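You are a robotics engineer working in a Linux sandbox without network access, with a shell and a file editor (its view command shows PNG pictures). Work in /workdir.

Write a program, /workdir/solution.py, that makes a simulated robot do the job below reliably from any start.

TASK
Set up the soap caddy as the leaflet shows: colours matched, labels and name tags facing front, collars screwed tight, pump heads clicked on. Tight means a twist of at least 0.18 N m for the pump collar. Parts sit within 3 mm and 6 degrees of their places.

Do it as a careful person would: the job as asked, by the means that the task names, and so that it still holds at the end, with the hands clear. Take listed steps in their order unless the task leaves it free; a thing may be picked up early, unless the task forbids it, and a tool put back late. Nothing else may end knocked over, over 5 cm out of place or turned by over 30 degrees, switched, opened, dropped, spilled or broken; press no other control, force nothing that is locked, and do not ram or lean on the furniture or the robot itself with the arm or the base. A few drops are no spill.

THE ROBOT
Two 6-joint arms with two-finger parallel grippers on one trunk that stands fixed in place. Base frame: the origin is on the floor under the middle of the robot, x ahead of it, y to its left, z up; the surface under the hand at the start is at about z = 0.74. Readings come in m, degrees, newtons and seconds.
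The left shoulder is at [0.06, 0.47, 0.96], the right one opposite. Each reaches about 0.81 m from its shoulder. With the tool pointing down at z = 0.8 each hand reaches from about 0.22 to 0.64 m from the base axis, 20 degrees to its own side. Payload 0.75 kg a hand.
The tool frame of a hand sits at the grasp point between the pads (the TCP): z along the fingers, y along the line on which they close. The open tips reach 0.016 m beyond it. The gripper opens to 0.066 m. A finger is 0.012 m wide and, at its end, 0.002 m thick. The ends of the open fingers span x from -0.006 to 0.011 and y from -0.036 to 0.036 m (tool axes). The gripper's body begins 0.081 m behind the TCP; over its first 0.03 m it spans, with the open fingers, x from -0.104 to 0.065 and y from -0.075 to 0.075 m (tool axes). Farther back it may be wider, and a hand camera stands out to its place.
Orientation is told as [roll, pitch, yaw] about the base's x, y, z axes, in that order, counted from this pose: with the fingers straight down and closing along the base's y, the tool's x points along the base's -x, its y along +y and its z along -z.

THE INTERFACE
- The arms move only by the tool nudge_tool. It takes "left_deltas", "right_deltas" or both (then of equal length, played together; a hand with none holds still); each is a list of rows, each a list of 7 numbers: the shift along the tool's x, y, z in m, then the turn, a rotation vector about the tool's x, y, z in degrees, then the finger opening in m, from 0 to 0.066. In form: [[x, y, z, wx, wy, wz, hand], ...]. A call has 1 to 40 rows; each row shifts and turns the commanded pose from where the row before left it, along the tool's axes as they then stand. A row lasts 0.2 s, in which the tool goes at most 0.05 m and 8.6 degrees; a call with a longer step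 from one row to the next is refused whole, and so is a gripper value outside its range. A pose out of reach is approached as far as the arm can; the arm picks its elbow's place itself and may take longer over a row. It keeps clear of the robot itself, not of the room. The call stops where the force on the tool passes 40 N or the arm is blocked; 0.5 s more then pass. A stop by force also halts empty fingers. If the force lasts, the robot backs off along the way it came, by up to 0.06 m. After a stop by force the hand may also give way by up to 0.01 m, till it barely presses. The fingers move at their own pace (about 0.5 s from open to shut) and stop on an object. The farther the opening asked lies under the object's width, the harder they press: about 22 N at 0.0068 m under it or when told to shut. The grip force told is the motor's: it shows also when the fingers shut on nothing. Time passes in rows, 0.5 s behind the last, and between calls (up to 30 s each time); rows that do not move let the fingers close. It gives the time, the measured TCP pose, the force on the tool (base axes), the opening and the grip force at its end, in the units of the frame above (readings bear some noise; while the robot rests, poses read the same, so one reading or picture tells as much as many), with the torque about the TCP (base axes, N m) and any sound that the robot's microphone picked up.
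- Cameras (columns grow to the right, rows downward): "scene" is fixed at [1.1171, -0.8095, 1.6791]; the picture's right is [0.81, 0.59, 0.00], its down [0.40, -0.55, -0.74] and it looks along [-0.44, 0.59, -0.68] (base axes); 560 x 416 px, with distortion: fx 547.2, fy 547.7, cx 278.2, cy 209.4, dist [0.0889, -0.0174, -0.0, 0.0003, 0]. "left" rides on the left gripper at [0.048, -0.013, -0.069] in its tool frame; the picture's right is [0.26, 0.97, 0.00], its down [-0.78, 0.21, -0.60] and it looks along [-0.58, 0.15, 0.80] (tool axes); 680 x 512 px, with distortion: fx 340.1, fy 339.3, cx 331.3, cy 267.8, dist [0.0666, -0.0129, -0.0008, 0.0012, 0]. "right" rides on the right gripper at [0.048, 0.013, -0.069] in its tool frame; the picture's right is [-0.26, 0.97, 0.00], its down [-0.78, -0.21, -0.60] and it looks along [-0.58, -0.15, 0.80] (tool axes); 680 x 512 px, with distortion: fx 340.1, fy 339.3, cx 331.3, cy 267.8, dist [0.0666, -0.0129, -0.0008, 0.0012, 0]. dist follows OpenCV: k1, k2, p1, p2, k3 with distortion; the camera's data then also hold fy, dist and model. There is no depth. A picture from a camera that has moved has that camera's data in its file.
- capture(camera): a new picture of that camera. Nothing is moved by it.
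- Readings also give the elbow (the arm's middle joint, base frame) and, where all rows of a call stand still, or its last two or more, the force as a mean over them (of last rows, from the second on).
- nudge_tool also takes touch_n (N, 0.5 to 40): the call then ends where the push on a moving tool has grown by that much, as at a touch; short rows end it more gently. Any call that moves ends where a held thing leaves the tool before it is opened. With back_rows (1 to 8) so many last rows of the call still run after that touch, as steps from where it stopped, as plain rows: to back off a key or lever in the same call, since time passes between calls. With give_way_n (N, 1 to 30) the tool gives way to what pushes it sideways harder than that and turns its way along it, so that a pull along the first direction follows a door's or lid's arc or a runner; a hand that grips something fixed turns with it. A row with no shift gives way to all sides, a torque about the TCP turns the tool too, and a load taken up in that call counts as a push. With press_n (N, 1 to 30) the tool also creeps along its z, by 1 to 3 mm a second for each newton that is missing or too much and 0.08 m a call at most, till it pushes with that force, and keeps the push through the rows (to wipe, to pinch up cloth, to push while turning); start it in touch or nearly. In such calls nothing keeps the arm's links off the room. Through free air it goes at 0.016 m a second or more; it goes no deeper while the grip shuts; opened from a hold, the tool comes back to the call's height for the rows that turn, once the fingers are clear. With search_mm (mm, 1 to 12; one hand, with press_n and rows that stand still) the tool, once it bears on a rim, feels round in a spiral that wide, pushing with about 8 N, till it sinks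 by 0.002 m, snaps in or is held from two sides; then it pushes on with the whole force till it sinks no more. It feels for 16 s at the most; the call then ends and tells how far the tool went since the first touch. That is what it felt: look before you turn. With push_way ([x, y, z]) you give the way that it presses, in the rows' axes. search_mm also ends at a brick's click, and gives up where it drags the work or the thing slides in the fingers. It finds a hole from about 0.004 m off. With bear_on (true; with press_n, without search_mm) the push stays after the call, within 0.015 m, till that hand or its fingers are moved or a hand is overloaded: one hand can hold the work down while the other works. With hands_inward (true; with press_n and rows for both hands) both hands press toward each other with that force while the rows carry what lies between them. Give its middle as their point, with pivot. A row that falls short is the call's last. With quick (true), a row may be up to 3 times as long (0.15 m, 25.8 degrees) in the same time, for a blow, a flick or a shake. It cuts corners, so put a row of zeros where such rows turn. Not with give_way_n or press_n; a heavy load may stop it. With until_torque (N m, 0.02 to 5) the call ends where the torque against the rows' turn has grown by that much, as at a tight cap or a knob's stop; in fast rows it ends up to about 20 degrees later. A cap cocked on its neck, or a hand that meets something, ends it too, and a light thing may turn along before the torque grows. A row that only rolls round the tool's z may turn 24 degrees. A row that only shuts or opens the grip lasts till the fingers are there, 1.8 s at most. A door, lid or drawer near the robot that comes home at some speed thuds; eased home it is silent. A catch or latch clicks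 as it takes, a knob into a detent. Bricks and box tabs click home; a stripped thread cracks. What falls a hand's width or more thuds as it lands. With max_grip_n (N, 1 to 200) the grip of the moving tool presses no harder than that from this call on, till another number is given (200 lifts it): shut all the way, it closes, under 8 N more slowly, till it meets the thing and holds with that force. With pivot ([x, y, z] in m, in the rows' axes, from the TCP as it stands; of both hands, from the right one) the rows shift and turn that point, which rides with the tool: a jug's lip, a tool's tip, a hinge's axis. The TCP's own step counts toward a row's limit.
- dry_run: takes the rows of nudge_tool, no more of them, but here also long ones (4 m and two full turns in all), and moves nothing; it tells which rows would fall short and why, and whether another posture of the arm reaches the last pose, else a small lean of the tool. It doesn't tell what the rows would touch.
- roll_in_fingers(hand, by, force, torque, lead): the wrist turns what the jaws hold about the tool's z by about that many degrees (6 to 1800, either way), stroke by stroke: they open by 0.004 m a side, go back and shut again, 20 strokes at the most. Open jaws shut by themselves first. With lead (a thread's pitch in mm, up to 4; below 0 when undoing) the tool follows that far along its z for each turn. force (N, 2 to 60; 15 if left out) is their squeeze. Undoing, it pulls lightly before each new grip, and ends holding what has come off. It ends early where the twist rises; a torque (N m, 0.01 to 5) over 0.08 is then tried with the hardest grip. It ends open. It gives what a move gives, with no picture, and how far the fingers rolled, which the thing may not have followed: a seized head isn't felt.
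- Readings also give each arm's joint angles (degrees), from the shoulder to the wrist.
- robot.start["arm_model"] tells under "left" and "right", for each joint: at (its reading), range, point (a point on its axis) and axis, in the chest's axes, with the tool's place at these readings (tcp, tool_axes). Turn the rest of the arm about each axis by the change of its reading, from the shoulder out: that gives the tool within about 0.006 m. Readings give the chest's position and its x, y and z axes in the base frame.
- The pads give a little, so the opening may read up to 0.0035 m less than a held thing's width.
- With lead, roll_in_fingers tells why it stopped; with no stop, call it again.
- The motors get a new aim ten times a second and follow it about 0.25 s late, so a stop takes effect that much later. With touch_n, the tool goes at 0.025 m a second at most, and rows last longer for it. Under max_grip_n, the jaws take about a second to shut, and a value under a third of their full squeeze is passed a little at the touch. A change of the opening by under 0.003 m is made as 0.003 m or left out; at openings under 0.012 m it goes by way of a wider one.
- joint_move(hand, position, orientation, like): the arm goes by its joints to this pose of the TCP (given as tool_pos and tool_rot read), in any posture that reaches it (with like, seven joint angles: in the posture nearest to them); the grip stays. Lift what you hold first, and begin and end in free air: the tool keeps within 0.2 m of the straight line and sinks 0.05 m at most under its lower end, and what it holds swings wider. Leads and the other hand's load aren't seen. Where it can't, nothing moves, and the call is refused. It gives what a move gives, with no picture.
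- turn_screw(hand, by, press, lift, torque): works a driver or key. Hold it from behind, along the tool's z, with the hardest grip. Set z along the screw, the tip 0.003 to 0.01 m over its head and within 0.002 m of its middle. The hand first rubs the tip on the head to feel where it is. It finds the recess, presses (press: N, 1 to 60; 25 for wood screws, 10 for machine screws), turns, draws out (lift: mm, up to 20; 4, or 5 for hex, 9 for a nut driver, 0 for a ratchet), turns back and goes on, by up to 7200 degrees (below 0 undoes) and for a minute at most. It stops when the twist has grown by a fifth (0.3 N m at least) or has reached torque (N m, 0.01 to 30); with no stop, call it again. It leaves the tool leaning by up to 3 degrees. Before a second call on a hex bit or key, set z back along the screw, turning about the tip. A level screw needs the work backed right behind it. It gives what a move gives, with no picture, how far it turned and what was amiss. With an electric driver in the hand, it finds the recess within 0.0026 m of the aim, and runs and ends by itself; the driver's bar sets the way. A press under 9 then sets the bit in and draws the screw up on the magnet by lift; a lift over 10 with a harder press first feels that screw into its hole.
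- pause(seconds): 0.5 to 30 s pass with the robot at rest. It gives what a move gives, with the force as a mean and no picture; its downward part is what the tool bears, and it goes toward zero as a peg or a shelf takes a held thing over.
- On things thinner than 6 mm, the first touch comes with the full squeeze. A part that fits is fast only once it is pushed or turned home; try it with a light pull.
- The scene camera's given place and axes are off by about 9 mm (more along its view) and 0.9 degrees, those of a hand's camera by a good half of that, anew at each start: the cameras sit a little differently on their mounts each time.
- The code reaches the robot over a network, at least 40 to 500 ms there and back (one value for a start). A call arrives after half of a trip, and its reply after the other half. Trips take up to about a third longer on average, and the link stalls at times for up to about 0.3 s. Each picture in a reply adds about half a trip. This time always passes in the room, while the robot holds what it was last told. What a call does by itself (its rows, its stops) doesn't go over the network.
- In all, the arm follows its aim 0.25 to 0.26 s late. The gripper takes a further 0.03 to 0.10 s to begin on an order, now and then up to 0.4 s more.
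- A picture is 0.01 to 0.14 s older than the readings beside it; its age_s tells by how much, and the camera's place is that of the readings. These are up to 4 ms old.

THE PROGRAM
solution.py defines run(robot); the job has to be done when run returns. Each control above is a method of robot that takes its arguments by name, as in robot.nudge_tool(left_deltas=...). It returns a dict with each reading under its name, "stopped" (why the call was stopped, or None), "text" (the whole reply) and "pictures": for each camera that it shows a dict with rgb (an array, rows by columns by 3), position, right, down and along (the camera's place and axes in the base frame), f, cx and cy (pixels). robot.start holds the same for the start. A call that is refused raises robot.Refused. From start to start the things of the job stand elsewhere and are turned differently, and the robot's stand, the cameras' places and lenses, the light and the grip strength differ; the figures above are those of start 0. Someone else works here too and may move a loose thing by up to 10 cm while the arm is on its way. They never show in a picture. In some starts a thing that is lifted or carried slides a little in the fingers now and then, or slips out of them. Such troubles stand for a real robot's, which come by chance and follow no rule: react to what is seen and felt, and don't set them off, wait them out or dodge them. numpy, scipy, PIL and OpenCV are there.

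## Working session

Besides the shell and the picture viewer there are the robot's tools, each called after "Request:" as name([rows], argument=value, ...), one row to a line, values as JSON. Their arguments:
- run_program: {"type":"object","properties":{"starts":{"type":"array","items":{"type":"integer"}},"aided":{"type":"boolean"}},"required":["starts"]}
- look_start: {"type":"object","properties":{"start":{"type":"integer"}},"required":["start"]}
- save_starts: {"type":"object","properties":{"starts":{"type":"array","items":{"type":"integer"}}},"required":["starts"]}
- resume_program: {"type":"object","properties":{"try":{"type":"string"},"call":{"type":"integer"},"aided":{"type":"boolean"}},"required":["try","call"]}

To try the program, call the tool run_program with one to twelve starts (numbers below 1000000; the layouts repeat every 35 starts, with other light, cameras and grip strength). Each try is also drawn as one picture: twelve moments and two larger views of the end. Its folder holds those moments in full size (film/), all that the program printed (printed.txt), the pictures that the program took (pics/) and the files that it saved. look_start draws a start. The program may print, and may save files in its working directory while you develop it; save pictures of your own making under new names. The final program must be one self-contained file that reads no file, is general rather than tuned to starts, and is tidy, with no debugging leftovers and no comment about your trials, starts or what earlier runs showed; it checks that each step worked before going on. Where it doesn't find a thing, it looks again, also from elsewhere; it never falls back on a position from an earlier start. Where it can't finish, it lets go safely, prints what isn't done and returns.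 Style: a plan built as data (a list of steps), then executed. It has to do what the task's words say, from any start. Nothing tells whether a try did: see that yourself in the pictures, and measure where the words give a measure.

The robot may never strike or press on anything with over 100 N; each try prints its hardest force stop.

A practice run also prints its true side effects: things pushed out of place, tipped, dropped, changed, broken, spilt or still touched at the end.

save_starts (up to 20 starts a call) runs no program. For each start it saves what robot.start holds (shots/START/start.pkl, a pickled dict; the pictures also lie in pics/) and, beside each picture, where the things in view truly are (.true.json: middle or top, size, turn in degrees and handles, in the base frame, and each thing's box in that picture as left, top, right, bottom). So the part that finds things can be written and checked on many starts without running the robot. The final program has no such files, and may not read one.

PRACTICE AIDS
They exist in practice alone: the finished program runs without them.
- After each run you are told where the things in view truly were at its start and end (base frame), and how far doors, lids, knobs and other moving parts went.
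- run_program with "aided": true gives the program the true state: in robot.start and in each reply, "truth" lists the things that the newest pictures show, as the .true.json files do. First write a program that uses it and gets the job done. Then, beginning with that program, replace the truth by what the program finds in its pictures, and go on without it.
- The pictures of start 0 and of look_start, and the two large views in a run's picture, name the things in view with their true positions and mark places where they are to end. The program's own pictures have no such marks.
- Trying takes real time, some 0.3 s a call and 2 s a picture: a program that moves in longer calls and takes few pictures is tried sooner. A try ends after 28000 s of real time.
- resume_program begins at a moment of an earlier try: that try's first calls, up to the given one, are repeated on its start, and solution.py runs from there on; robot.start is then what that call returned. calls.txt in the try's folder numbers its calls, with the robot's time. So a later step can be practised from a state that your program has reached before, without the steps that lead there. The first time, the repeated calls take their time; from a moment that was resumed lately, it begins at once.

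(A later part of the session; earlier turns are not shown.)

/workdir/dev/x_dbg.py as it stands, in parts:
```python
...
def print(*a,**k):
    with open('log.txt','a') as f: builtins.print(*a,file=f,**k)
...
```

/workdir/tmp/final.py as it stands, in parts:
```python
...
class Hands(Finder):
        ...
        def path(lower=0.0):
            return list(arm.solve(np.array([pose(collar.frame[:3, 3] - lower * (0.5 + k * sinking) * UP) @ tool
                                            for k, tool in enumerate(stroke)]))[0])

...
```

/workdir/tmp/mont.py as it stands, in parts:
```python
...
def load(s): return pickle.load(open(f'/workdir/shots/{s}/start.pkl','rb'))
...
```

View /workdir/runs/076_start1008/film.png

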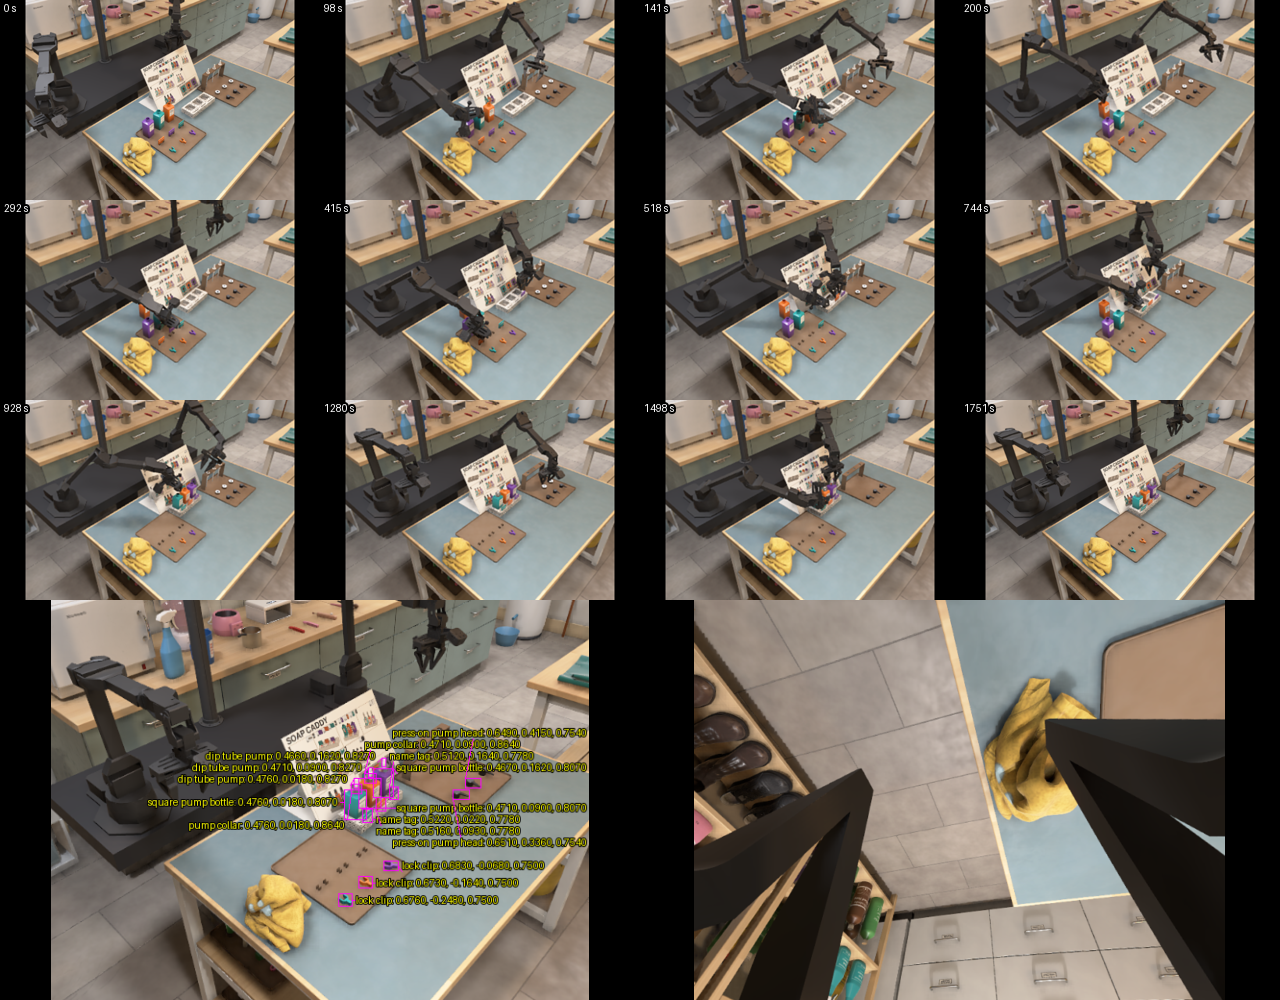

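```bash
cd /workdir; cat dev/j_holds.py
```

```text
# ---------------------------------------------------------------------- choosing an arm and a hold

ALL_ROUND, WEAK_COST, NARROW_COST = range(0, 360, 15), 3.0, 2.5
Grip = namedtuple("Grip", "point azimuths width depth cost", defaults=(0.0,))
GRIPS = {
    "pocket": [Grip((0, y, CADDY_TOP), ALL_ROUND, 0.0, 19) for y in (-7, 0, 7)],
    "tag": [Grip((0, 0, 30), (0, 180), 44.0, 4), Grip((0, 0, 30), (90, 270), 4.2, 4)],
    "bottle": [Grip((0, 0, 112.5), ALL_ROUND, 23.4, 3)],
    "pump": [Grip((0, 0, 122), ALL_ROUND, 13.2, 4)],
    "collar": [Grip((0, 0, 9), ALL_ROUND, 31.0, 4)],
    "clip": [Grip((0, 0, 8), (0, 180), 21.8, 3),
             Grip((-1.5, 0, 8), [a + b for a in (0, 180) for b in (-45, -32, -20, 20, 32, 45)], 25.5, 4, WEAK_COST),
             Grip((6.7, 3.1, 8), (70, 250), 38.4, 4, WEAK_COST), Grip((6.7, -3.1, 8), (110, 290), 38.4, 4, WEAK_COST)],
    "head": [Grip((0, 0, 9), [a + b for a in (0, 180) for b in range(-30, 31, 15)], 23.6, 4),
             Grip((0, 0, 9), (45, 135, 225, 315), 23.6, 4, 1.0)],
}
HOVER, APPROACH = 35.0, 60.0
RELAY_COST, PASS_COST, DEAR = 2.0, 3.5, 10.0
STROKE_STEP, STROKE_OPENING, TAP_OPENING, CADDY_GYRATION = 5, 42.0, 45.0, 68.0
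Hold = namedtuple("Hold", "tool point width opening cost is_weak", defaults=(False,))
Leg = namedtuple("Leg", "arm hold site cost passes", defaults=((),))


class Site(namedtuple("Site", "base seat way")):
    """A thing's pose on a base (or in the world), and the straight way by which it leaves, in its own axes."""

    @property
    def frame(self):
        return self.base.frame @ self.seat if self.base else self.seat


def hold_at(point, axes, width, depth, cost, is_weak=False):
    """A hold in a thing's frame: the point between the pads lies at a depth behind the fingers' tips."""
    return Hold(pose(point - axes @ (FINGERTIP - depth * UP), axes), np.array(point), width,
                min(width + 18, 60) if width else 0, cost, is_weak)


HOLDS = {kind: [hold_at(point, leaning(lean, azimuth, camera_up), width, depth,
                        cost + (lean / (35 if kind == "bottle" and not camera_up else 60)) ** 2, cost >= WEAK_COST)
                for point, azimuths, width, depth, cost in grips
                for azimuth, lean, camera_up in itertools.product(azimuths, range(0, 73, 6), (False, True))]
         for kind, grips in GRIPS.items()}
HOLDS.update({kind: HOLDS[kind] + [hold._replace(opening=hold.width + 9, cost=hold.cost + NARROW_COST)
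                                   for hold in HOLDS[kind]] for kind in ("collar", "clip", "head")})
PASSING_HOLDS = [hold_at((0, 0, 18) - axes[:, 2] * (0, 14, 10), axes, 4.2, 4, 0)
                 for axes in (leaning(lean, 90, False) for lean in range(90, 271, 30))]


def hold_costs(arm, room, holds, sites, checked=True):
    """What it costs an arm to have a thing at each site with each hold; endless where it can't.
    A weak hold will do on open ground only. The hand may graze the margin round its balls at a price."""
    stops = np.array([[site.frame, site.frame @ pose(site.way), raised(site.frame, HOVER)] for site in sites])
    joints, costs = arm.solve(stops[:, None] @ np.array([hold.tool for hold in holds])[:, None])
    twist = np.ptp(joints, axis=2).max(-1)
    costs = np.where(twist < 1.2, costs.max(-1) + 0.5 * twist ** 2, np.inf) + [hold.cost for hold in holds]
    costs[np.ix_([site.base is not None for site in sites], [hold.is_weak for hold in holds])] = np.inf
    openings = np.array([hold.opening for hold in holds])
    for opening in set(openings) if checked else ():
        pairs = np.argwhere(np.isfinite(costs) & (openings == opening))
        for batch in np.array_split(pairs, len(pairs) // 500 + 1) if len(pairs) else ():
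            balls = arm.balls(joints[tuple(batch.T)][:, :2].reshape(-1, 6), opening)
            links, hand = [room.gaps(part, enough).reshape(-1, 2).min(1)
                           for part, enough in zip(np.split(balls, [LINK_BALLS], axis=1), (12.0, 0.5))]
            costs[tuple(batch.T)] += np.where(np.minimum(links, hand + 1.3) < 0, np.inf,
                                              0.03 * (12 - links) ** 2 + (0.5 - hand) ** 2)
    return costs


def thinned(choices, most):
    """Of an arm's holds that can be used and differ in azimuth alone, keep the cheapest few."""
    kept = []
    for arm, holds, costs in choices:
        counts, picks = Counter(), []
        for k in np.argsort(costs)[:np.isfinite(costs).sum()]:
            sort = (holds[k].width, *holds[k].tool[2, :3].round(2))
            counts[sort] += 1
            picks += [k] * (counts[sort] <= most)
        kept.append((arm, [holds[k] for k in picks], costs[picks]))
    return kept


def cheapest(legs):
    return min(legs, key=lambda leg: leg.cost)


def best_legs(choices, room, sites, checked=True):
    """For each site the cheapest leg, out of choices of an arm, its holds and what they cost elsewhere."""
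    legs = [Leg(None, None, site, np.inf) for site in sites]
    for arm, holds, elsewhere in choices:
        if holds:
            for k, costs in enumerate(hold_costs(arm, room, holds, sites, checked) + elsewhere):
                if costs.min() < legs[k].cost:
                    legs[k] = Leg(arm, holds[costs.argmin()], sites[k], costs.min())
    return legs


def choices_at(arms, room, kind, site, failed=()):
    """Each arm with the holds and what they cost at a site; they cost more for being like those that have failed."""
    axes = np.array([hold.tool[:3, :3] for hold in HOLDS[kind]])
    shunned = sum(2 * np.exp(((axes * hold.tool[:3, :3]).sum((1, 2)) - 3) / 0.08) for hold in failed)
    return [(arm, HOLDS[kind], hold_costs(arm, room, HOLDS[kind], [site])[0] + shunned) for arm in arms]


def plan_carry(arms, room, kind, fetch, goals, rests, relays=3):
    """The first leg of the best way to one of the goals, given the choices for fetching the thing. The way may
    lead by rests, where the thing is put down and taken anew. If there is none, the cost is endless."""
    best = cheapest(best_legs(thinned(fetch, 24), room, goals))
    if best.cost < RELAY_COST + 2 or not rests():
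        return best
    fetch, bring = thinned(fetch, 2), thinned(choices_at(arms, room, kind, goals[0]), 2)
    hopes = [first.cost + second.cost + RELAY_COST
             for first, second in zip(best_legs(fetch, room, rests(), False), best_legs(bring, room, rests(), False))]
    order = [k for k in np.argsort(hopes) if np.isfinite(hopes[k])]
    while order and hopes[order[0]] < best.cost - 0.3:
        sites, order = [rests()[k] for k in order[:60]], order[60:]
        for first, second in zip(best_legs(fetch, room, sites), best_legs(bring, room, sites)):
            best = cheapest([best, first._replace(cost=first.cost + second.cost + RELAY_COST)])
    if best.cost < DEAR or relays < 2:
        return best
    by_bearing = {(leg.arm, leg.site.base, round(yaw_of(leg.site.frame) / 30)): leg
                  for leg in sorted(best_legs(fetch, room, rests()), key=lambda leg: -leg.cost) if leg.cost < best.cost}
    firsts = list(by_bearing.values())
    if not firsts:
        return best
    costs = {arm: hold_costs(arm, room, HOLDS[kind], [leg.site for leg in firsts])
             + [[leg.cost + RELAY_COST] for leg in firsts] for arm in arms}
    second = plan_carry(arms, room, kind, [(arm, HOLDS[kind], costs[arm].min(0)) for arm in arms], goals, rests,
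                        relays - 1)
    if second.cost < best.cost:
        first = firsts[costs[second.arm][:, [hold is second.hold for hold in HOLDS[kind]]].argmin()]
        return first._replace(cost=second.cost)
    return best


def easiest(arms, room, kind, site):
    return best_legs([(arm, HOLDS[kind], 0) for arm in arms], room, [site])[0]


def plan_passes(first, last):
    """The leg on which a tag goes from one leg's arm and hold to another's, from hand to hand in the air."""
    if not np.isfinite(first.cost + last.cost):
        return Leg(None, None, last.site, np.inf)

    def crowding(holds):
        ways = np.array([hold.tool[:3, 2] for hold in (first.hold, *holds, last.hold)])
        return (ways[1:] * ways[:-1]).sum(1).max()

    others = min(itertools.product(PASSING_HOLDS, repeat=1 if first.arm is last.arm else 2), key=crowding)
    return Leg(first.arm, first.hold, last.site, first.cost + last.cost + PASS_COST, (*others, last.hold))


def plan_tap(arms, room, site, point, way):
    """The arm, and the hold in which a closing fingertip comes along a way to a point of a thing at a site."""
    holds, leans, rolls = [], range(0, 61, 10), range(-42, 43, 7)
    for lean, azimuth, roll, camera_up in itertools.product(leans, ALL_ROUND, rolls, (False, True)):
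        axes = leaning(lean, azimuth, camera_up) @ about("x", roll)
        along = way @ axes[:, 1]
        if abs(along) > 0.7 and way @ axes[:, 2] > 0:
            holds.append(hold_at(point + np.sign(along) * TAP_OPENING / 2 * axes[:, 1], axes, 0, 0, 3 - 3 * abs(along)))
    wide, narrow = [[hold._replace(opening=opening) for hold in holds] for opening in (OPEN, TAP_OPENING - 5)]
    return best_legs([(arm, wide, hold_costs(arm, room, narrow, [site])[0]) for arm in arms], room, [site])[0]


def blade_points(opening):
    """Points all over the fingers' blades, in the tool's frame."""
    edges = np.vstack([np.linspace(*solid, 60) for solid in fingers(opening, [BLADE]).solids])
    return np.linspace(edges, np.roll(edges, 1, axis=1), 7).reshape(-1, 3)


def touching_opening(thing, tool, margin=0.0):
    """The opening at which the fingers of a tool at a pose come within a margin of a thing."""
    least, tool = TAP_OPENING - 12, inverse(thing.frame) @ tool
    return next((opening for opening in np.arange(OPEN, least, -0.25)
                 if thing.shape.distance(carry(tool, blade_points(opening))).min() < margin), least)


def plan_meeting(giver, room, hold):
    """The joint angles at which an arm best offers what it has, for the other arm to take with a hold; or None."""
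    taker, chance, count = giver.other, np.random.default_rng(0), 6000
    middle = (giver.shoulder.frame[1, 3] + taker.shoulder.frame[1, 3]) / 2
    frames = np.tile(np.eye(4), (count, 1, 1))
    frames[:, :3, :3] = Rotation.from_quat(chance.normal(size=(count, 4))).as_matrix()
    frames[:, :3, 3] = chance.uniform((-30, middle - 60, 130), (60, middle + 60, 230), (count, 3))
    (giving, costs), (taking, more) = [
        arm.solve(frames[:, None] @ np.array([tool, tool @ pose(-APPROACH * UP)]))
        for arm, tool in ((giver, inverse(giver.held.local)), (taker, hold.tool))]
    costs = costs.max(1) + more.max(1) + 0.05 * ((giving[:, 0] - giver.joints) ** 2).sum(1)
    costs += 2 * (np.ptp(giving, axis=1).max(1) + np.ptp(taking, axis=1).max(1))
    for k in np.argsort(costs)[:np.isfinite(costs).sum()]:
        hands = giver.balls(giving[k], giver.hold.opening), taker.balls(taking[k], hold.opening)
        if room.gaps(np.array(hands)).min() > 20 and Room([], hands[0][0]).gaps(hands[1]).min() > 0:
            return giving[k, 0]
    return None


def free_spots(room, kind, frames):
    """Sites at those of the frames where a thing stands free, however it is turned."""
    reach = np.linalg.norm(SHAPES[kind].start[:, :2], axis=1).max()
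    skin = np.vstack([circle(radius, z)[::2] for radius in (reach, reach / 2, 0)
                      for z in np.arange(10, SHAPES[kind].start[:, 2].max() + 25, 14)])
    gaps = room.gaps(np.array([np.c_[carry(frame, skin), np.full(len(skin), 8.5)] for frame in frames]))
    return [Site(None, frame @ upright(0, 0, 0, yaw), 25 * UP) for frame, gap in zip(frames, gaps) if gap > 0
            for yaw in range(0, 360, 30)]


def plan_stroke(arms, room, centre):
    """The arm and the tool poses, STROKE_STEP apart, for the longest easy clockwise turn of a collar."""
    best, count = (0, None, None), 360 // STROKE_STEP
    for arm, lean, camera_up in itertools.product(arms, range(0, 61, 6), (False, True)):
        tools = np.array([pose(centre + 8 * UP - axes @ (FINGERTIP - 4 * UP), axes) for axes in (
            leaning(lean, -STROKE_STEP * k, camera_up) for k in range(count))])
        joints, costs = arm.solve(tools)
        costs = np.maximum(costs, arm.solve(raised(tools, HOVER))[1])
        able = np.isfinite(costs)
        if able.any():
            costs[able] += np.where(room.gaps(arm.balls(joints[able], STROKE_OPENING), enough=2.0) > 0, 0, np.inf)
        costs[np.abs(joints - np.roll(joints, 1, axis=0)).max(1) > 0.3] = np.inf
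        for first in np.flatnonzero(np.isfinite(costs)):
            span = (first + np.arange(count // 2 + 1)) % count
            span = span[np.isfinite(costs[span].cumsum())]
            worth = (len(span) - 1) / (1 + 0.5 * costs[span].mean() + (lean / 60) ** 2)
            if worth > best[0]:
                best = (worth, arm, pose(-centre) @ tools[span])
    return best[1:]


def pocket_holds():
    """The holds in which shut fingers fit into a pocket, each with how far they may go from there toward
    its walls at -x and -y, and toward those at +x and +y."""
    blades, holds = blade_points(0), []
    for hold in HOLDS["pocket"]:
        inside = carry(hold.tool, blades)
        inside = inside[inside[:, 2] < CADDY_TOP, :2]
        if np.abs(inside).max() < POCKET_HALF - 2.5 and tilt_of(hold.tool) > 131:
            holds.append((hold, -POCKET_HALF - inside.min(0), POCKET_HALF - inside.max(0)))
    return holds


def pulls_toward(caddy, target):
    """Pulls at the caddy's pockets: how far off the target each leaves it, the pocket and the pull in the
    caddy's axes, the walls that the fingers bear on, and the caddy's pose after it."""
    wanted = step_between(np.eye(4), inverse(caddy.frame) @ target)[[0, 1, 5]] * [1, 1, CADDY_GYRATION]
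    for pocket in np.array([(POCKET_X, y) for y in (-PITCH, 0, PITCH)]):
        walls = np.zeros(2)
        for _ in range(3):
            x, y = pocket + POCKET_HALF * walls
            effect = np.linalg.pinv([[1, 0, -y / CADDY_GYRATION], [0, 1, x / CADDY_GYRATION]])
            pull = np.linalg.lstsq(effect, wanted, rcond=None)[0]
            walls = np.sign(pull) * (np.abs(unit(pull)) > 0.4)
        for share in (1, 0.75, 0.55, 0.4, 0.25):
            step = share * effect @ pull
            end = caddy.frame @ upright(*step[:2], 0, np.degrees(step[2] / CADDY_GYRATION))
            if abs(step[2]) < 0.35 * CADDY_GYRATION:
                yield size(wanted - step), pocket, share * pull, walls, upright(*end[:2, 3], 0, yaw_of(end))


def plan_pull(arms, room, caddy, target):
    """The best pull of the caddy toward a pose: its leg, the fingers' way to the pocket's wall, the pull
    from there, and the caddy's pose after it."""
    rim = skin_of("caddy", np.eye(4), 4.0)
    rim, holds, best = rim[np.abs(rim[:, 2] - 8) < 2], pocket_holds(), (np.inf,)

    def clearance(frame):
        return room.gaps(np.c_[carry(frame, rim), np.zeros(len(rim))][None])[0]

    for left_over, pocket, pull, walls, end in sorted(pulls_toward(caddy, target), key=lambda option: option[0]):
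        if left_over < best[0] and clearance(end) > min(2, clearance(caddy.frame)):
            site = Site(caddy, upright(*pocket, 0), np.r_[pull + 12 * walls, 0])
            leg = best_legs([(arm, [hold for hold, _, _ in holds], 0) for arm in arms], room, [site])[0]
            if left_over + 2 * leg.cost < best[0]:
                low, high = next(slacks for hold, *slacks in holds if hold is leg.hold)
                slack = np.where(walls > 0, high, low) * abs(walls)
                best = (left_over + 2 * leg.cost, leg, np.r_[slack, 0], np.r_[pull, 0], end)
    if not np.isfinite(best[0]):
        raise Trouble("the caddy is out of reach")
    return best[1:]
```

```bash
cd /workdir; cat > tmp/pm.py <<'EOF'
import sys,glob,cv2,numpy as np,os
run=sys.argv[1]; fs=sorted(glob.glob(f'/workdir/runs/{run}/pics/*.png'),key=lambda f:int(os.path.basename(f).split('_')[0]))
a,b=int(sys.argv[2]),int(sys.argv[3]); st=int(sys.argv[4]) if len(sys.argv)>4 else 1
fs=fs[a:b or None:st]; ims=[]
for f in fs:
    im=cv2.resize(cv2.imread(f),(400,301),interpolation=cv2.INTER_AREA); cv2.putText(im,os.path.basename(f)[:-4],(5,20),0,.6,(0,255,255),2); ims.append(im)
while len(ims)%4: ims.append(np.zeros_like(ims[0]))
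cv2.imwrite('/workdir/tmp/a.png',np.vstack([np.hstack(ims[i:i+4]) for i in range(0,len(ims),4)]))
EOF
python3 tmp/pm.py 076_start1008 -14 -2; cp tmp/a.png tmp/b.png; ls runs/076_start1010/pics/*.png | wc -l;  python3 tmp/pm.py 076_start1010 -16 0; tail -130 runs/076_start1010/calls.txt | awk '{printf "%s:%s:%s ",$1,$2,substr($4,1,3)}'
```

```text
290
777:1910.8:nud 778:1912.1:nud 779:1913.5:nud 780:1914.8:nud 781:1916.3:nud 782:1917.7:nud 783:1919.2:nud 784:1920.6:nud 785:1921.7:joi 786:1923.1:nud 787:1932.0:nud 788:1933.3:nud 789:1933.8:cap 790:1936.0:nud 791:1937.6:nud 792:1938.9:nud 793:1940.3:nud 794:1941.4:joi 795:1942.8:nud 796:1944.9:nud 797:1945.3:cap 798:1956.3:nud 799:1961.9:nud 800:1962.3:cap 801:1964.1:nud 802:1964.5:cap 803:1966.8:nud 804:1968.3:nud 805:1969.8:nud 806:1970.3:cap 807:1971.9:nud 808:1973.6:nud 809:1975.5:nud 810:1976.0:cap 811:1984.0:nud 812:1984.5:cap 813:1987.2:nud 814:1989.4:nud 815:1990.5:joi 816:1991.9:nud 817:1994.2:nud 818:1994.7:cap 819:1996.9:nud 820:1998.9:nud 821:1999.3:cap 822:2001.9:nud 823:2002.3:cap 824:2004.6:nud 825:2005.1:cap 826:2007.2:nud 827:2009.1:nud 828:2010.9:nud 829:2011.3:cap 830:2017.3:nud 831:2020.9:nud 832:2021.3:cap 833:2022.0:cap 834:2024.9:nud 835:2025.4:cap 836:2026.4:cap 837:2028.6:nud 838:2030.1:nud 839:2032.1:nud 840:2033.6:nud 841:2034.8:joi 842:2035.2:cap 843:2035.8:cap 844:2038.0:joi 845:2039.4:nud 846:2041.7:nud 847:2042.1:cap 848:2048.5:nud 849:2053.7:nud 850:2054.1:cap 851:2056.4:nud 852:2056.9:cap 853:2059.3:nud 854:2060.8:nud 855:2062.4:nud 856:2062.8:cap 857:2064.7:nud 858:2066.6:nud 859:2068.6:nud 860:2069.0:cap 861:2073.8:nud 862:2081.2:nud 863:2081.6:cap 864:2082.2:cap 865:2084.9:nud 866:2085.4:cap 867:2086.2:cap 868:2088.5:nud 869:2090.0:nud 870:2091.4:nud 871:2093.5:nud 872:2094.8:nud 873:2096.0:joi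 874:2096.4:cap 875:2097.1:cap 876:2099.2:joi 877:2100.5:nud 878:2102.7:nud 879:2103.1:cap 880:2104.9:joi 881:2106.1:joi 882:2108.2:nud 883:2111.0:nud 884:2111.4:cap 885:2116.1:nud 886:2116.5:cap 887:2126.0:nud 888:2127.8:nud 889:2128.2:cap 890:2130.7:nud 891:2131.1:cap 892:2133.6:nud 893:2134.0:cap 894:2137.1:nud 895:2137.5:cap 896:2141.2:joi 897:2142.7:nud 898:2143.9:joi 899:2145.4:joi 900:2146.5:joi 901:2148.0:joi 902:2149.1:joi 903:2150.6:joi 904:2151.8:joi 905:2157.9:nud 906:2163.1:nud 
```

View /workdir/tmp/b.png

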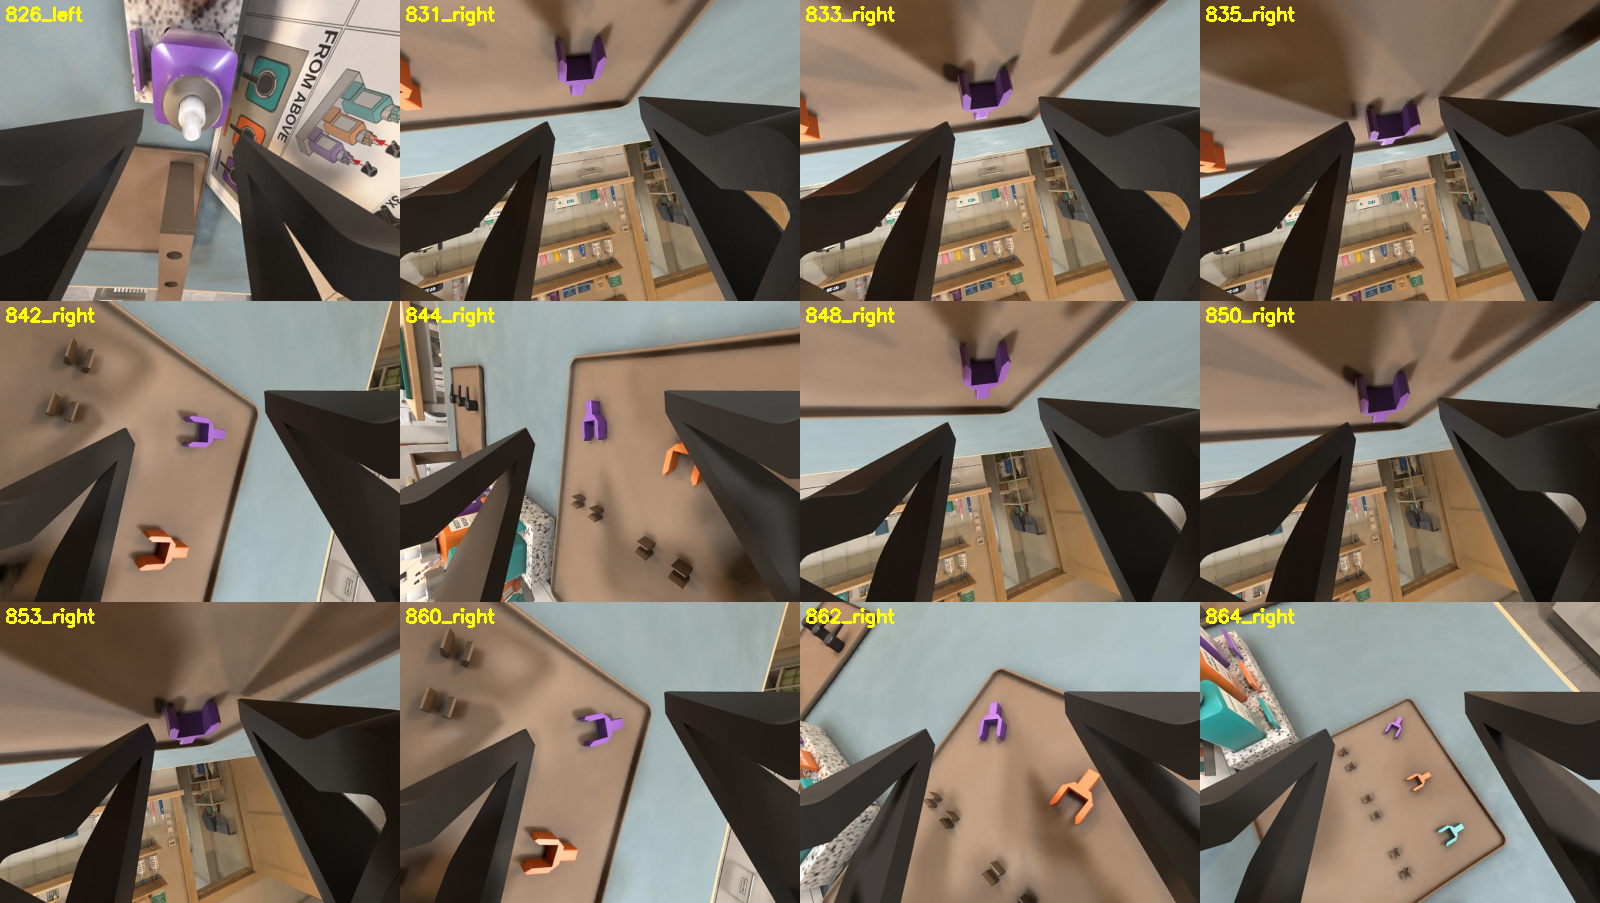

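View /workdir/tmp/a.png

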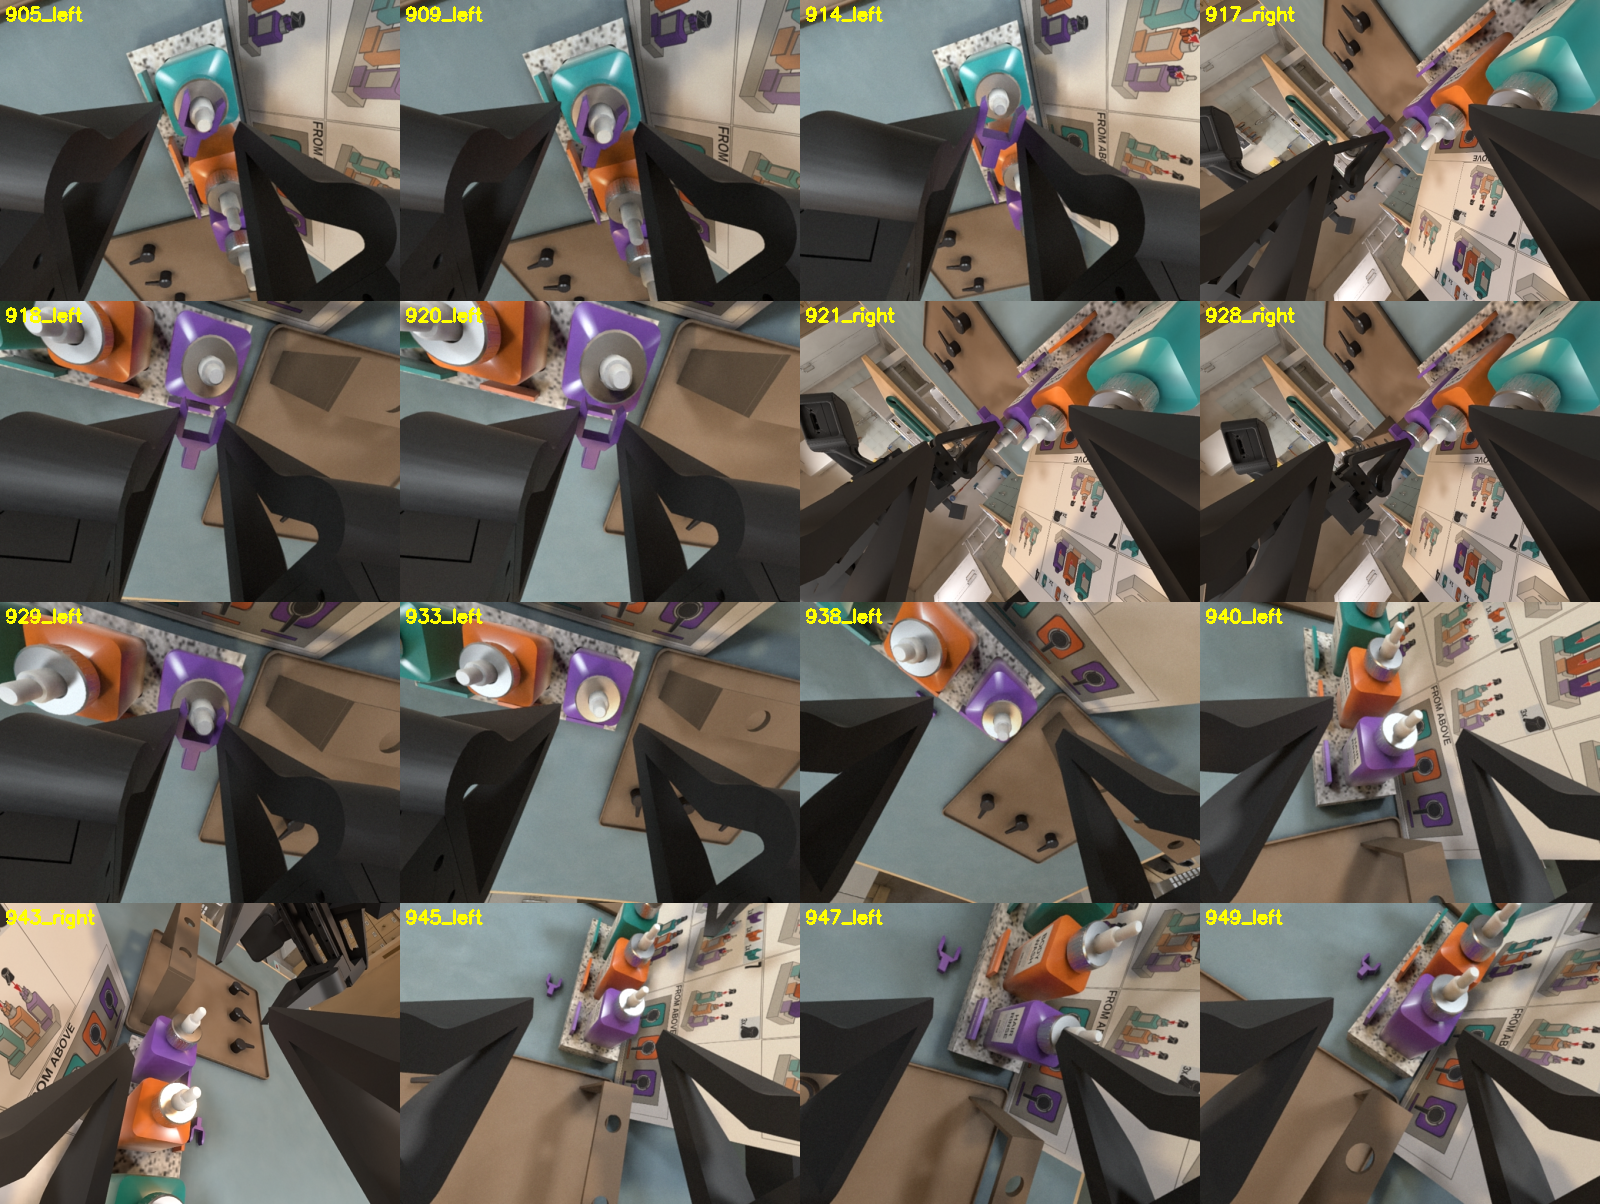

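```bash
cd /workdir; python3 - <<'EOF'
import cv2,numpy as np,json
def crop(f,x,y,w=260,k=3):
    im=cv2.imread(f); h=int(w*.75); c=im[max(y-h//2,0):y+h//2,x-w//2:x+w//2]; c=cv2.resize(c,(780,585),interpolation=cv2.INTER_CUBIC)
    c=(255*(c/255.)**.7).astype(np.uint8); cv2.putText(c,f.split('/')[-1],(5,20),0,.6,(0,255,255),2); return c
p='runs/076_start1008/pics/'; q='runs/076_start1010/pics/'
cv2.imwrite('tmp/a.png',np.vstack([np.hstack([crop(p+'835_right.png',335,200),crop(p+'853_right.png',335,200)]),np.hstack([crop(q+'928_right.png',355,215,140),crop(q+'929_left.png',345,205,220)])]))
for f in ('831','833','835','848','850','853'):
    j=json.load(open(p+f+'_right.json')); print(f,{k:np.round(v,4).tolist() for k,v in j.items() if k in('position','along','down')})
EOF
cat dev/f_arm.py
```

```text
831 {'position': [0.5754, -0.1054, 0.8061], 'down': [0.1639, -0.1661, 0.9723], 'along': [0.9685, 0.214, -0.1267]}
833 {'position': [0.5781, -0.104, 0.7883], 'down': [0.1491, -0.1764, 0.9729], 'along': [0.9718, 0.2079, -0.1112]}
835 {'position': [0.5773, -0.1046, 0.7732], 'down': [0.1501, -0.174, 0.9732], 'along': [0.9716, 0.208, -0.1127]}
848 {'position': [0.5894, -0.124, 0.8061], 'down': [0.1977, -0.127, 0.972], 'along': [0.8936, 0.431, -0.1255]}
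850 {'position': [0.5918, -0.1214, 0.7882], 'down': [0.1829, -0.1372, 0.9735], 'along': [0.8864, 0.4514, -0.1029]}
853 {'position': [0.5931, -0.1243, 0.7755], 'down': [0.1825, -0.1245, 0.9753], 'along': [0.8797, 0.4639, -0.1054]}


# ---------------------------------------------------------------------- moving a soft arm

HINDRANCES, LINK_BALLS = ("out of reach", "leant on something"), 12


class Trouble(Exception):
    """A step did not go as it should."""


def between(start, end, share):
    return shifted(start, share * step_between(start, end))


def straight(poses, pace):
    """Poses along straight lines from the first pose through the others, about pace millimetres apart."""
    path = []
    for start, end in zip(poses, poses[1:]):
        step = step_between(start, end)
        count = int(max(size(step[:3]), 200 * size(step[3:])) / pace) + 1
        path += [between(start, end, (k + 1) / count) for k in range(count)]


class Arm:
    """One arm. Its joints trail their aims by an amount that depends on the way they last moved, so
    every aim is set ahead by that lag, and the lag is learnt from the readings."""

    LAG = np.radians([[0.1, 0.65, 0.55, 0.12, 0.25, 0.12], [-0.1, -0.35, 0.1, -0.12, -0.1, -0.12]])
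    STIFFNESS = np.array([80.0, 220.0, 200.0, 50.0, 50.0, 10.0]) * 1000

    def __init__(self, robot, belief, stand, side):
        self.robot, self.side = robot, side
        self.other = self.held = self.hold = self.free_spot = None
        self.reply, self.joints = robot.start, read_joints(side, robot.start)
        self.aim = self.asked = self.joints
        self.ways, self.learnt = np.zeros(6, int), np.zeros((2, 6))
        self.opening, self.width = OPEN, 1000 * robot.start[side + "_gripper_width"]
        self.shoulder = Body(belief, stand, shoulder_of(side), spread(6, 0.5))
        self.linkage = Linkage(belief, self.shoulder, self.joints)
        self.tool = Body(belief, self.linkage, np.eye(4), spread(1, 0.3), fingers(self.width))
        self.palm = Body(belief, self.tool, np.eye(4), np.zeros((0, 0)), PALM)
        view = View(robot.start["pictures"][side])
        stated = inverse(read_tool(side, robot.start)) @ view.stated
        self.camera = Body(belief, self.tool, fit_mount(view, stated, self.width)[0], spread(0.2, 0.06))

    @property
    def frame(self):
        return self.tool.frame

    @property
    def berth(self):
        """How far the arm should keep from things on its way: the farther, the less sure its own place is."""
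        return 12 + 1.5 * self.tool.doubt_against(None)

    def solve(self, tools):
        """The joint readings at which the tool truly has these poses, and what they cost."""
        true, span = joints_for(inverse(self.shoulder.frame) @ tools @ inverse(self.tool.local))
        joints = true
        for _ in range(2):
            joints = joints + true - self.linkage.true_joints(joints)
        return joints, strain(joints, span)

    def balls(self, joints, opening=None):
        """Balls that cover the arm and what it holds, for rows of joint angles."""
        frames = [self.shoulder.frame @ frame for frame in chain(self.linkage.true_joints(joints))]
        hand = hand_balls(self.width if opening is None else opening)
        if self.held and opening is None:
            skin = skin_of(self.held.kind, self.held.local)
            hand = np.vstack([hand, np.c_[skin, np.full(len(skin), 2.0)]])
        parts = [(frames[1], [(x, 0, 0, 58) for x in (180, 240, 300)]),
                 (frames[2], [(x, 0, 0, 42) for x in range(60, 301, 30)]), (frames[6] @ self.tool.local, hand)]
        return np.concatenate([np.concatenate([
            np.array(balls)[:, :3] @ frame[:, :3, :3].transpose(0, 2, 1) + frame[:, None, :3, 3],
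            np.tile(np.array(balls)[:, 3:], (len(joints), 1, 1))], -1) for frame, balls in parts], 1)

    def lag(self, joints, ways):
        """How far each joint rests from its aim after moving down (way 0) or up (way 1)."""
        frames = chain(joints)
        heading = frames[0][:3, 0]
        load = heading @ (0.006 * frames[2] + 0.0105 * frames[4] + 0.004 * frames[6])[:3, 3]
        lag = self.LAG + self.learnt
        lag[:, 1] += np.radians([0.16, 0.1]) * load
        return lag[ways, np.arange(6)]

    def learn(self, miss, gain):
        miss = np.clip(miss, -0.012, 0.012)
        self.learnt[self.ways, np.arange(6)] += gain * miss
        self.learnt[1 - self.ways, np.arange(6)] += 0.4 * gain * miss
        self.learnt = np.clip(self.learnt, -0.02, 0.02)

    def note(self, reply):
        for arm in (self, self.other):
            arm.reply, arm.width = reply, 1000 * reply[arm.side + "_gripper_width"]
            arm.tool.shape = fingers(arm.width)
            arm.joints = read_joints(arm.side, reply)
            arm.linkage.moved_to(arm.joints)

    def check(self):
        """Raise if the last call lost what is held, or ended early."""
        cut_short = self.reply["stopped"] or next((words for words in HINDRANCES if words in self.reply["text"]), None)
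        if cut_short:
            self.aim = self.joints
        if self.held and not self.opening and self.width < 0.4 * self.hold.width:
            raise Trouble(f"the {self.held} slipped out of the fingers")
        if cut_short:
            raise Trouble(f"the {self.side} arm was held up: {cut_short}")

    def send(self, aims, still=0):
        """Play aims of the joints as rows of the tool, and so many rows that stand still after them."""
        rows, last = [], chain(self.aim)[6]
        for aim in aims:
            target = chain(aim)[6]
            step = step_between(np.eye(4), inverse(last) @ target)
            count = int(max(size(step[:3]) / 48, np.degrees(size(step[3:])) / 8.4)) + 1
            start = last
            for k in range(count):
                now = between(start, target, (k + 1) / count)
                step = step_between(np.eye(4), inverse(last) @ now)
                rows.append(np.r_[step[:3] / 1000, np.degrees(step[3:]), self.opening / 1000].tolist())
                last = now
        rows += [[0.0] * 6 + [self.opening / 1000]] * still
        self.aim = aims[-1] if aims else self.aim
        for first in range(0, len(rows), 40):
            self.note(self.robot.nudge_tool(**{self.side + "_deltas": rows[first:first + 40]}))
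            self.check()

    def follow(self, path, exact=True, free=True, start=None):
        """Move through joint angles. If exact, a joint that reverses first takes up its play.
        free: nothing is touched, so that what is missed at the end is lag."""
        aims, last, moved = [], self.joints if start is None else start, np.zeros(6, bool)
        self.asked = path[-1]
        for joints in path:
            if (joints < LIMITS[0]).any() or (joints > LIMITS[1]).any() or np.abs(joints - last).max() > 0.5:
                raise Trouble(f"the {self.side} arm cannot go that way")
            moving = np.abs(joints - last) > np.radians(0.01)
            ways = np.where(moving, joints > last, self.ways).astype(int)
            lag = self.lag(joints, ways)
            if exact and (ways != self.ways)[:3].any():
                aims.append(last - lag)
            aims.append(joints - lag)
            last, self.ways, moved = np.where(moving, joints, last), ways, moved | moving
        self.send(aims, still=int(exact))
        if free:
            self.learn((self.joints - path[-1]) * moved, 0.6)

    def fly(self, path):
        """Follow a route through free air, and remember where it ends as a spot to come back to."""
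        self.free_spot = None
        self.follow(path, exact=False)
        self.free_spot = carry(self.frame, FINGERTIP)

    def back_out(self):
        """Draw the hand back to where it came from, or else lift it."""
        shift = 30 * UP if self.free_spot is None else self.free_spot - carry(self.frame, FINGERTIP)
        if size(shift) > 3:
            self.line(pose(shift) @ self.frame, pace=8, free=False)

    def miss(self, target, point):
        """The step that would bring the tool to a pose, about a point of the tool."""
        return step_between(self.frame @ pose(point), target @ pose(point))

    def line(self, *targets, pace=20.0, free=True):
        """Move the tool along straight lines, by about pace millimetres a row."""
        self.follow(list(self.solve(straight([self.frame, *targets], pace))[0]), free=free)

    def reach(self, target, within, point=FINGERTIP):
        """Go straight to a pose nearby, and correct what is missed."""
        for _ in range(3):
            self.line(target, pace=6)
            if size(self.miss(target, point)[:3]) < within:
                return

    def glide(self, *targets, pace=2.0):
        """Go on slowly in touch with something: from the pose last asked for, not from the one reached."""
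        start = self.shoulder.frame @ chain(self.linkage.true_joints(self.asked))[6] @ self.tool.local
        self.follow(list(self.solve(straight([start, *targets], pace))[0]), free=False, start=self.asked)

    def grip(self, opening):
        self.opening = float(opening)
        self.send([], still=1)

    def aim_at(self, aim):
        """Give the joints an absolute aim nearby: it is met more exactly than the end of a row."""
        if np.abs(aim - self.joints).max() > 0.35:
            raise Trouble(f"the {self.side} arm is far from where it should be")
        tool, sign = shoulder_of(self.side) @ chain(aim)[6], SIGN[self.side]
        try:
            reply = self.robot.joint_move(
                hand=self.side, position=(tool[:3, 3] / 1000).tolist(),
                orientation=Rotation.from_matrix(tool[:3, :3] @ TOOL_DOWN).as_euler("xyz", degrees=True).tolist(),
                like=np.insert(np.degrees(aim) * [sign, 1, 1, sign, 1, sign], 2, 0).tolist())
        except self.robot.Refused:
            self.send([aim], still=1)
        else:
            self.aim = aim
            self.note(reply)
            self.check()

    def relax(self):
        """Aim at where the arm is, so that it presses on nothing."""
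        self.aim_at(self.joints - self.lag(self.joints, np.zeros(6, int)) / 2
                    - self.lag(self.joints, np.ones(6, int)) / 2)

    def twist(self):
        """The torque against a clockwise turn about the vertical, from the last joint: it has the least friction."""
        axis = read_tool(self.side, self.reply)[:3, 2]
        return self.reply[self.side + "_moment"] @ axis / axis[2]

    def give(self, joints, force, point):
        """How far the joints yield when a point of the tool pushes with a force (world axes)."""
        frames = chain(joints)
        force = self.shoulder.frame[:3, :3].T @ force
        return jacobian(frames).T @ np.r_[force, np.cross(frames[6][:3, :3] @ point, force)] / self.STIFFNESS

    def press(self, target, force=np.zeros(3), point=FINGERTIP):
        """Go on to a pose, so as to push there with a force."""
        joints = self.solve(target)[0]
        self.aim_at(joints - self.lag(joints, self.ways) + self.give(joints, force, point))

    def shove(self, target, point):
        """Go straight to a pose against friction, pushing the harder along the way the more the tool trails."""
        start, way, force = self.frame, self.miss(target, point)[:3], 7.0
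        count = int(size(way) / 10) + 1
        self.ways = (self.solve(target)[0] > self.joints).astype(int)
        for k in range(1, count + 5):
            goal = between(start, target, min(k / count, 1))
            joints, last = self.solve(goal)[0], self.aim
            aim = joints - self.lag(joints, self.ways) + self.give(joints, force * unit(way), point)
            self.send([last + share * (aim - last) for share in (0.33, 0.67, 1)], still=1)
            behind = self.miss(goal, point)[:3] @ unit(way)
            if k >= count and behind < 2:
                return
            force = np.clip(force + 0.5 * behind, 0, 20)
```

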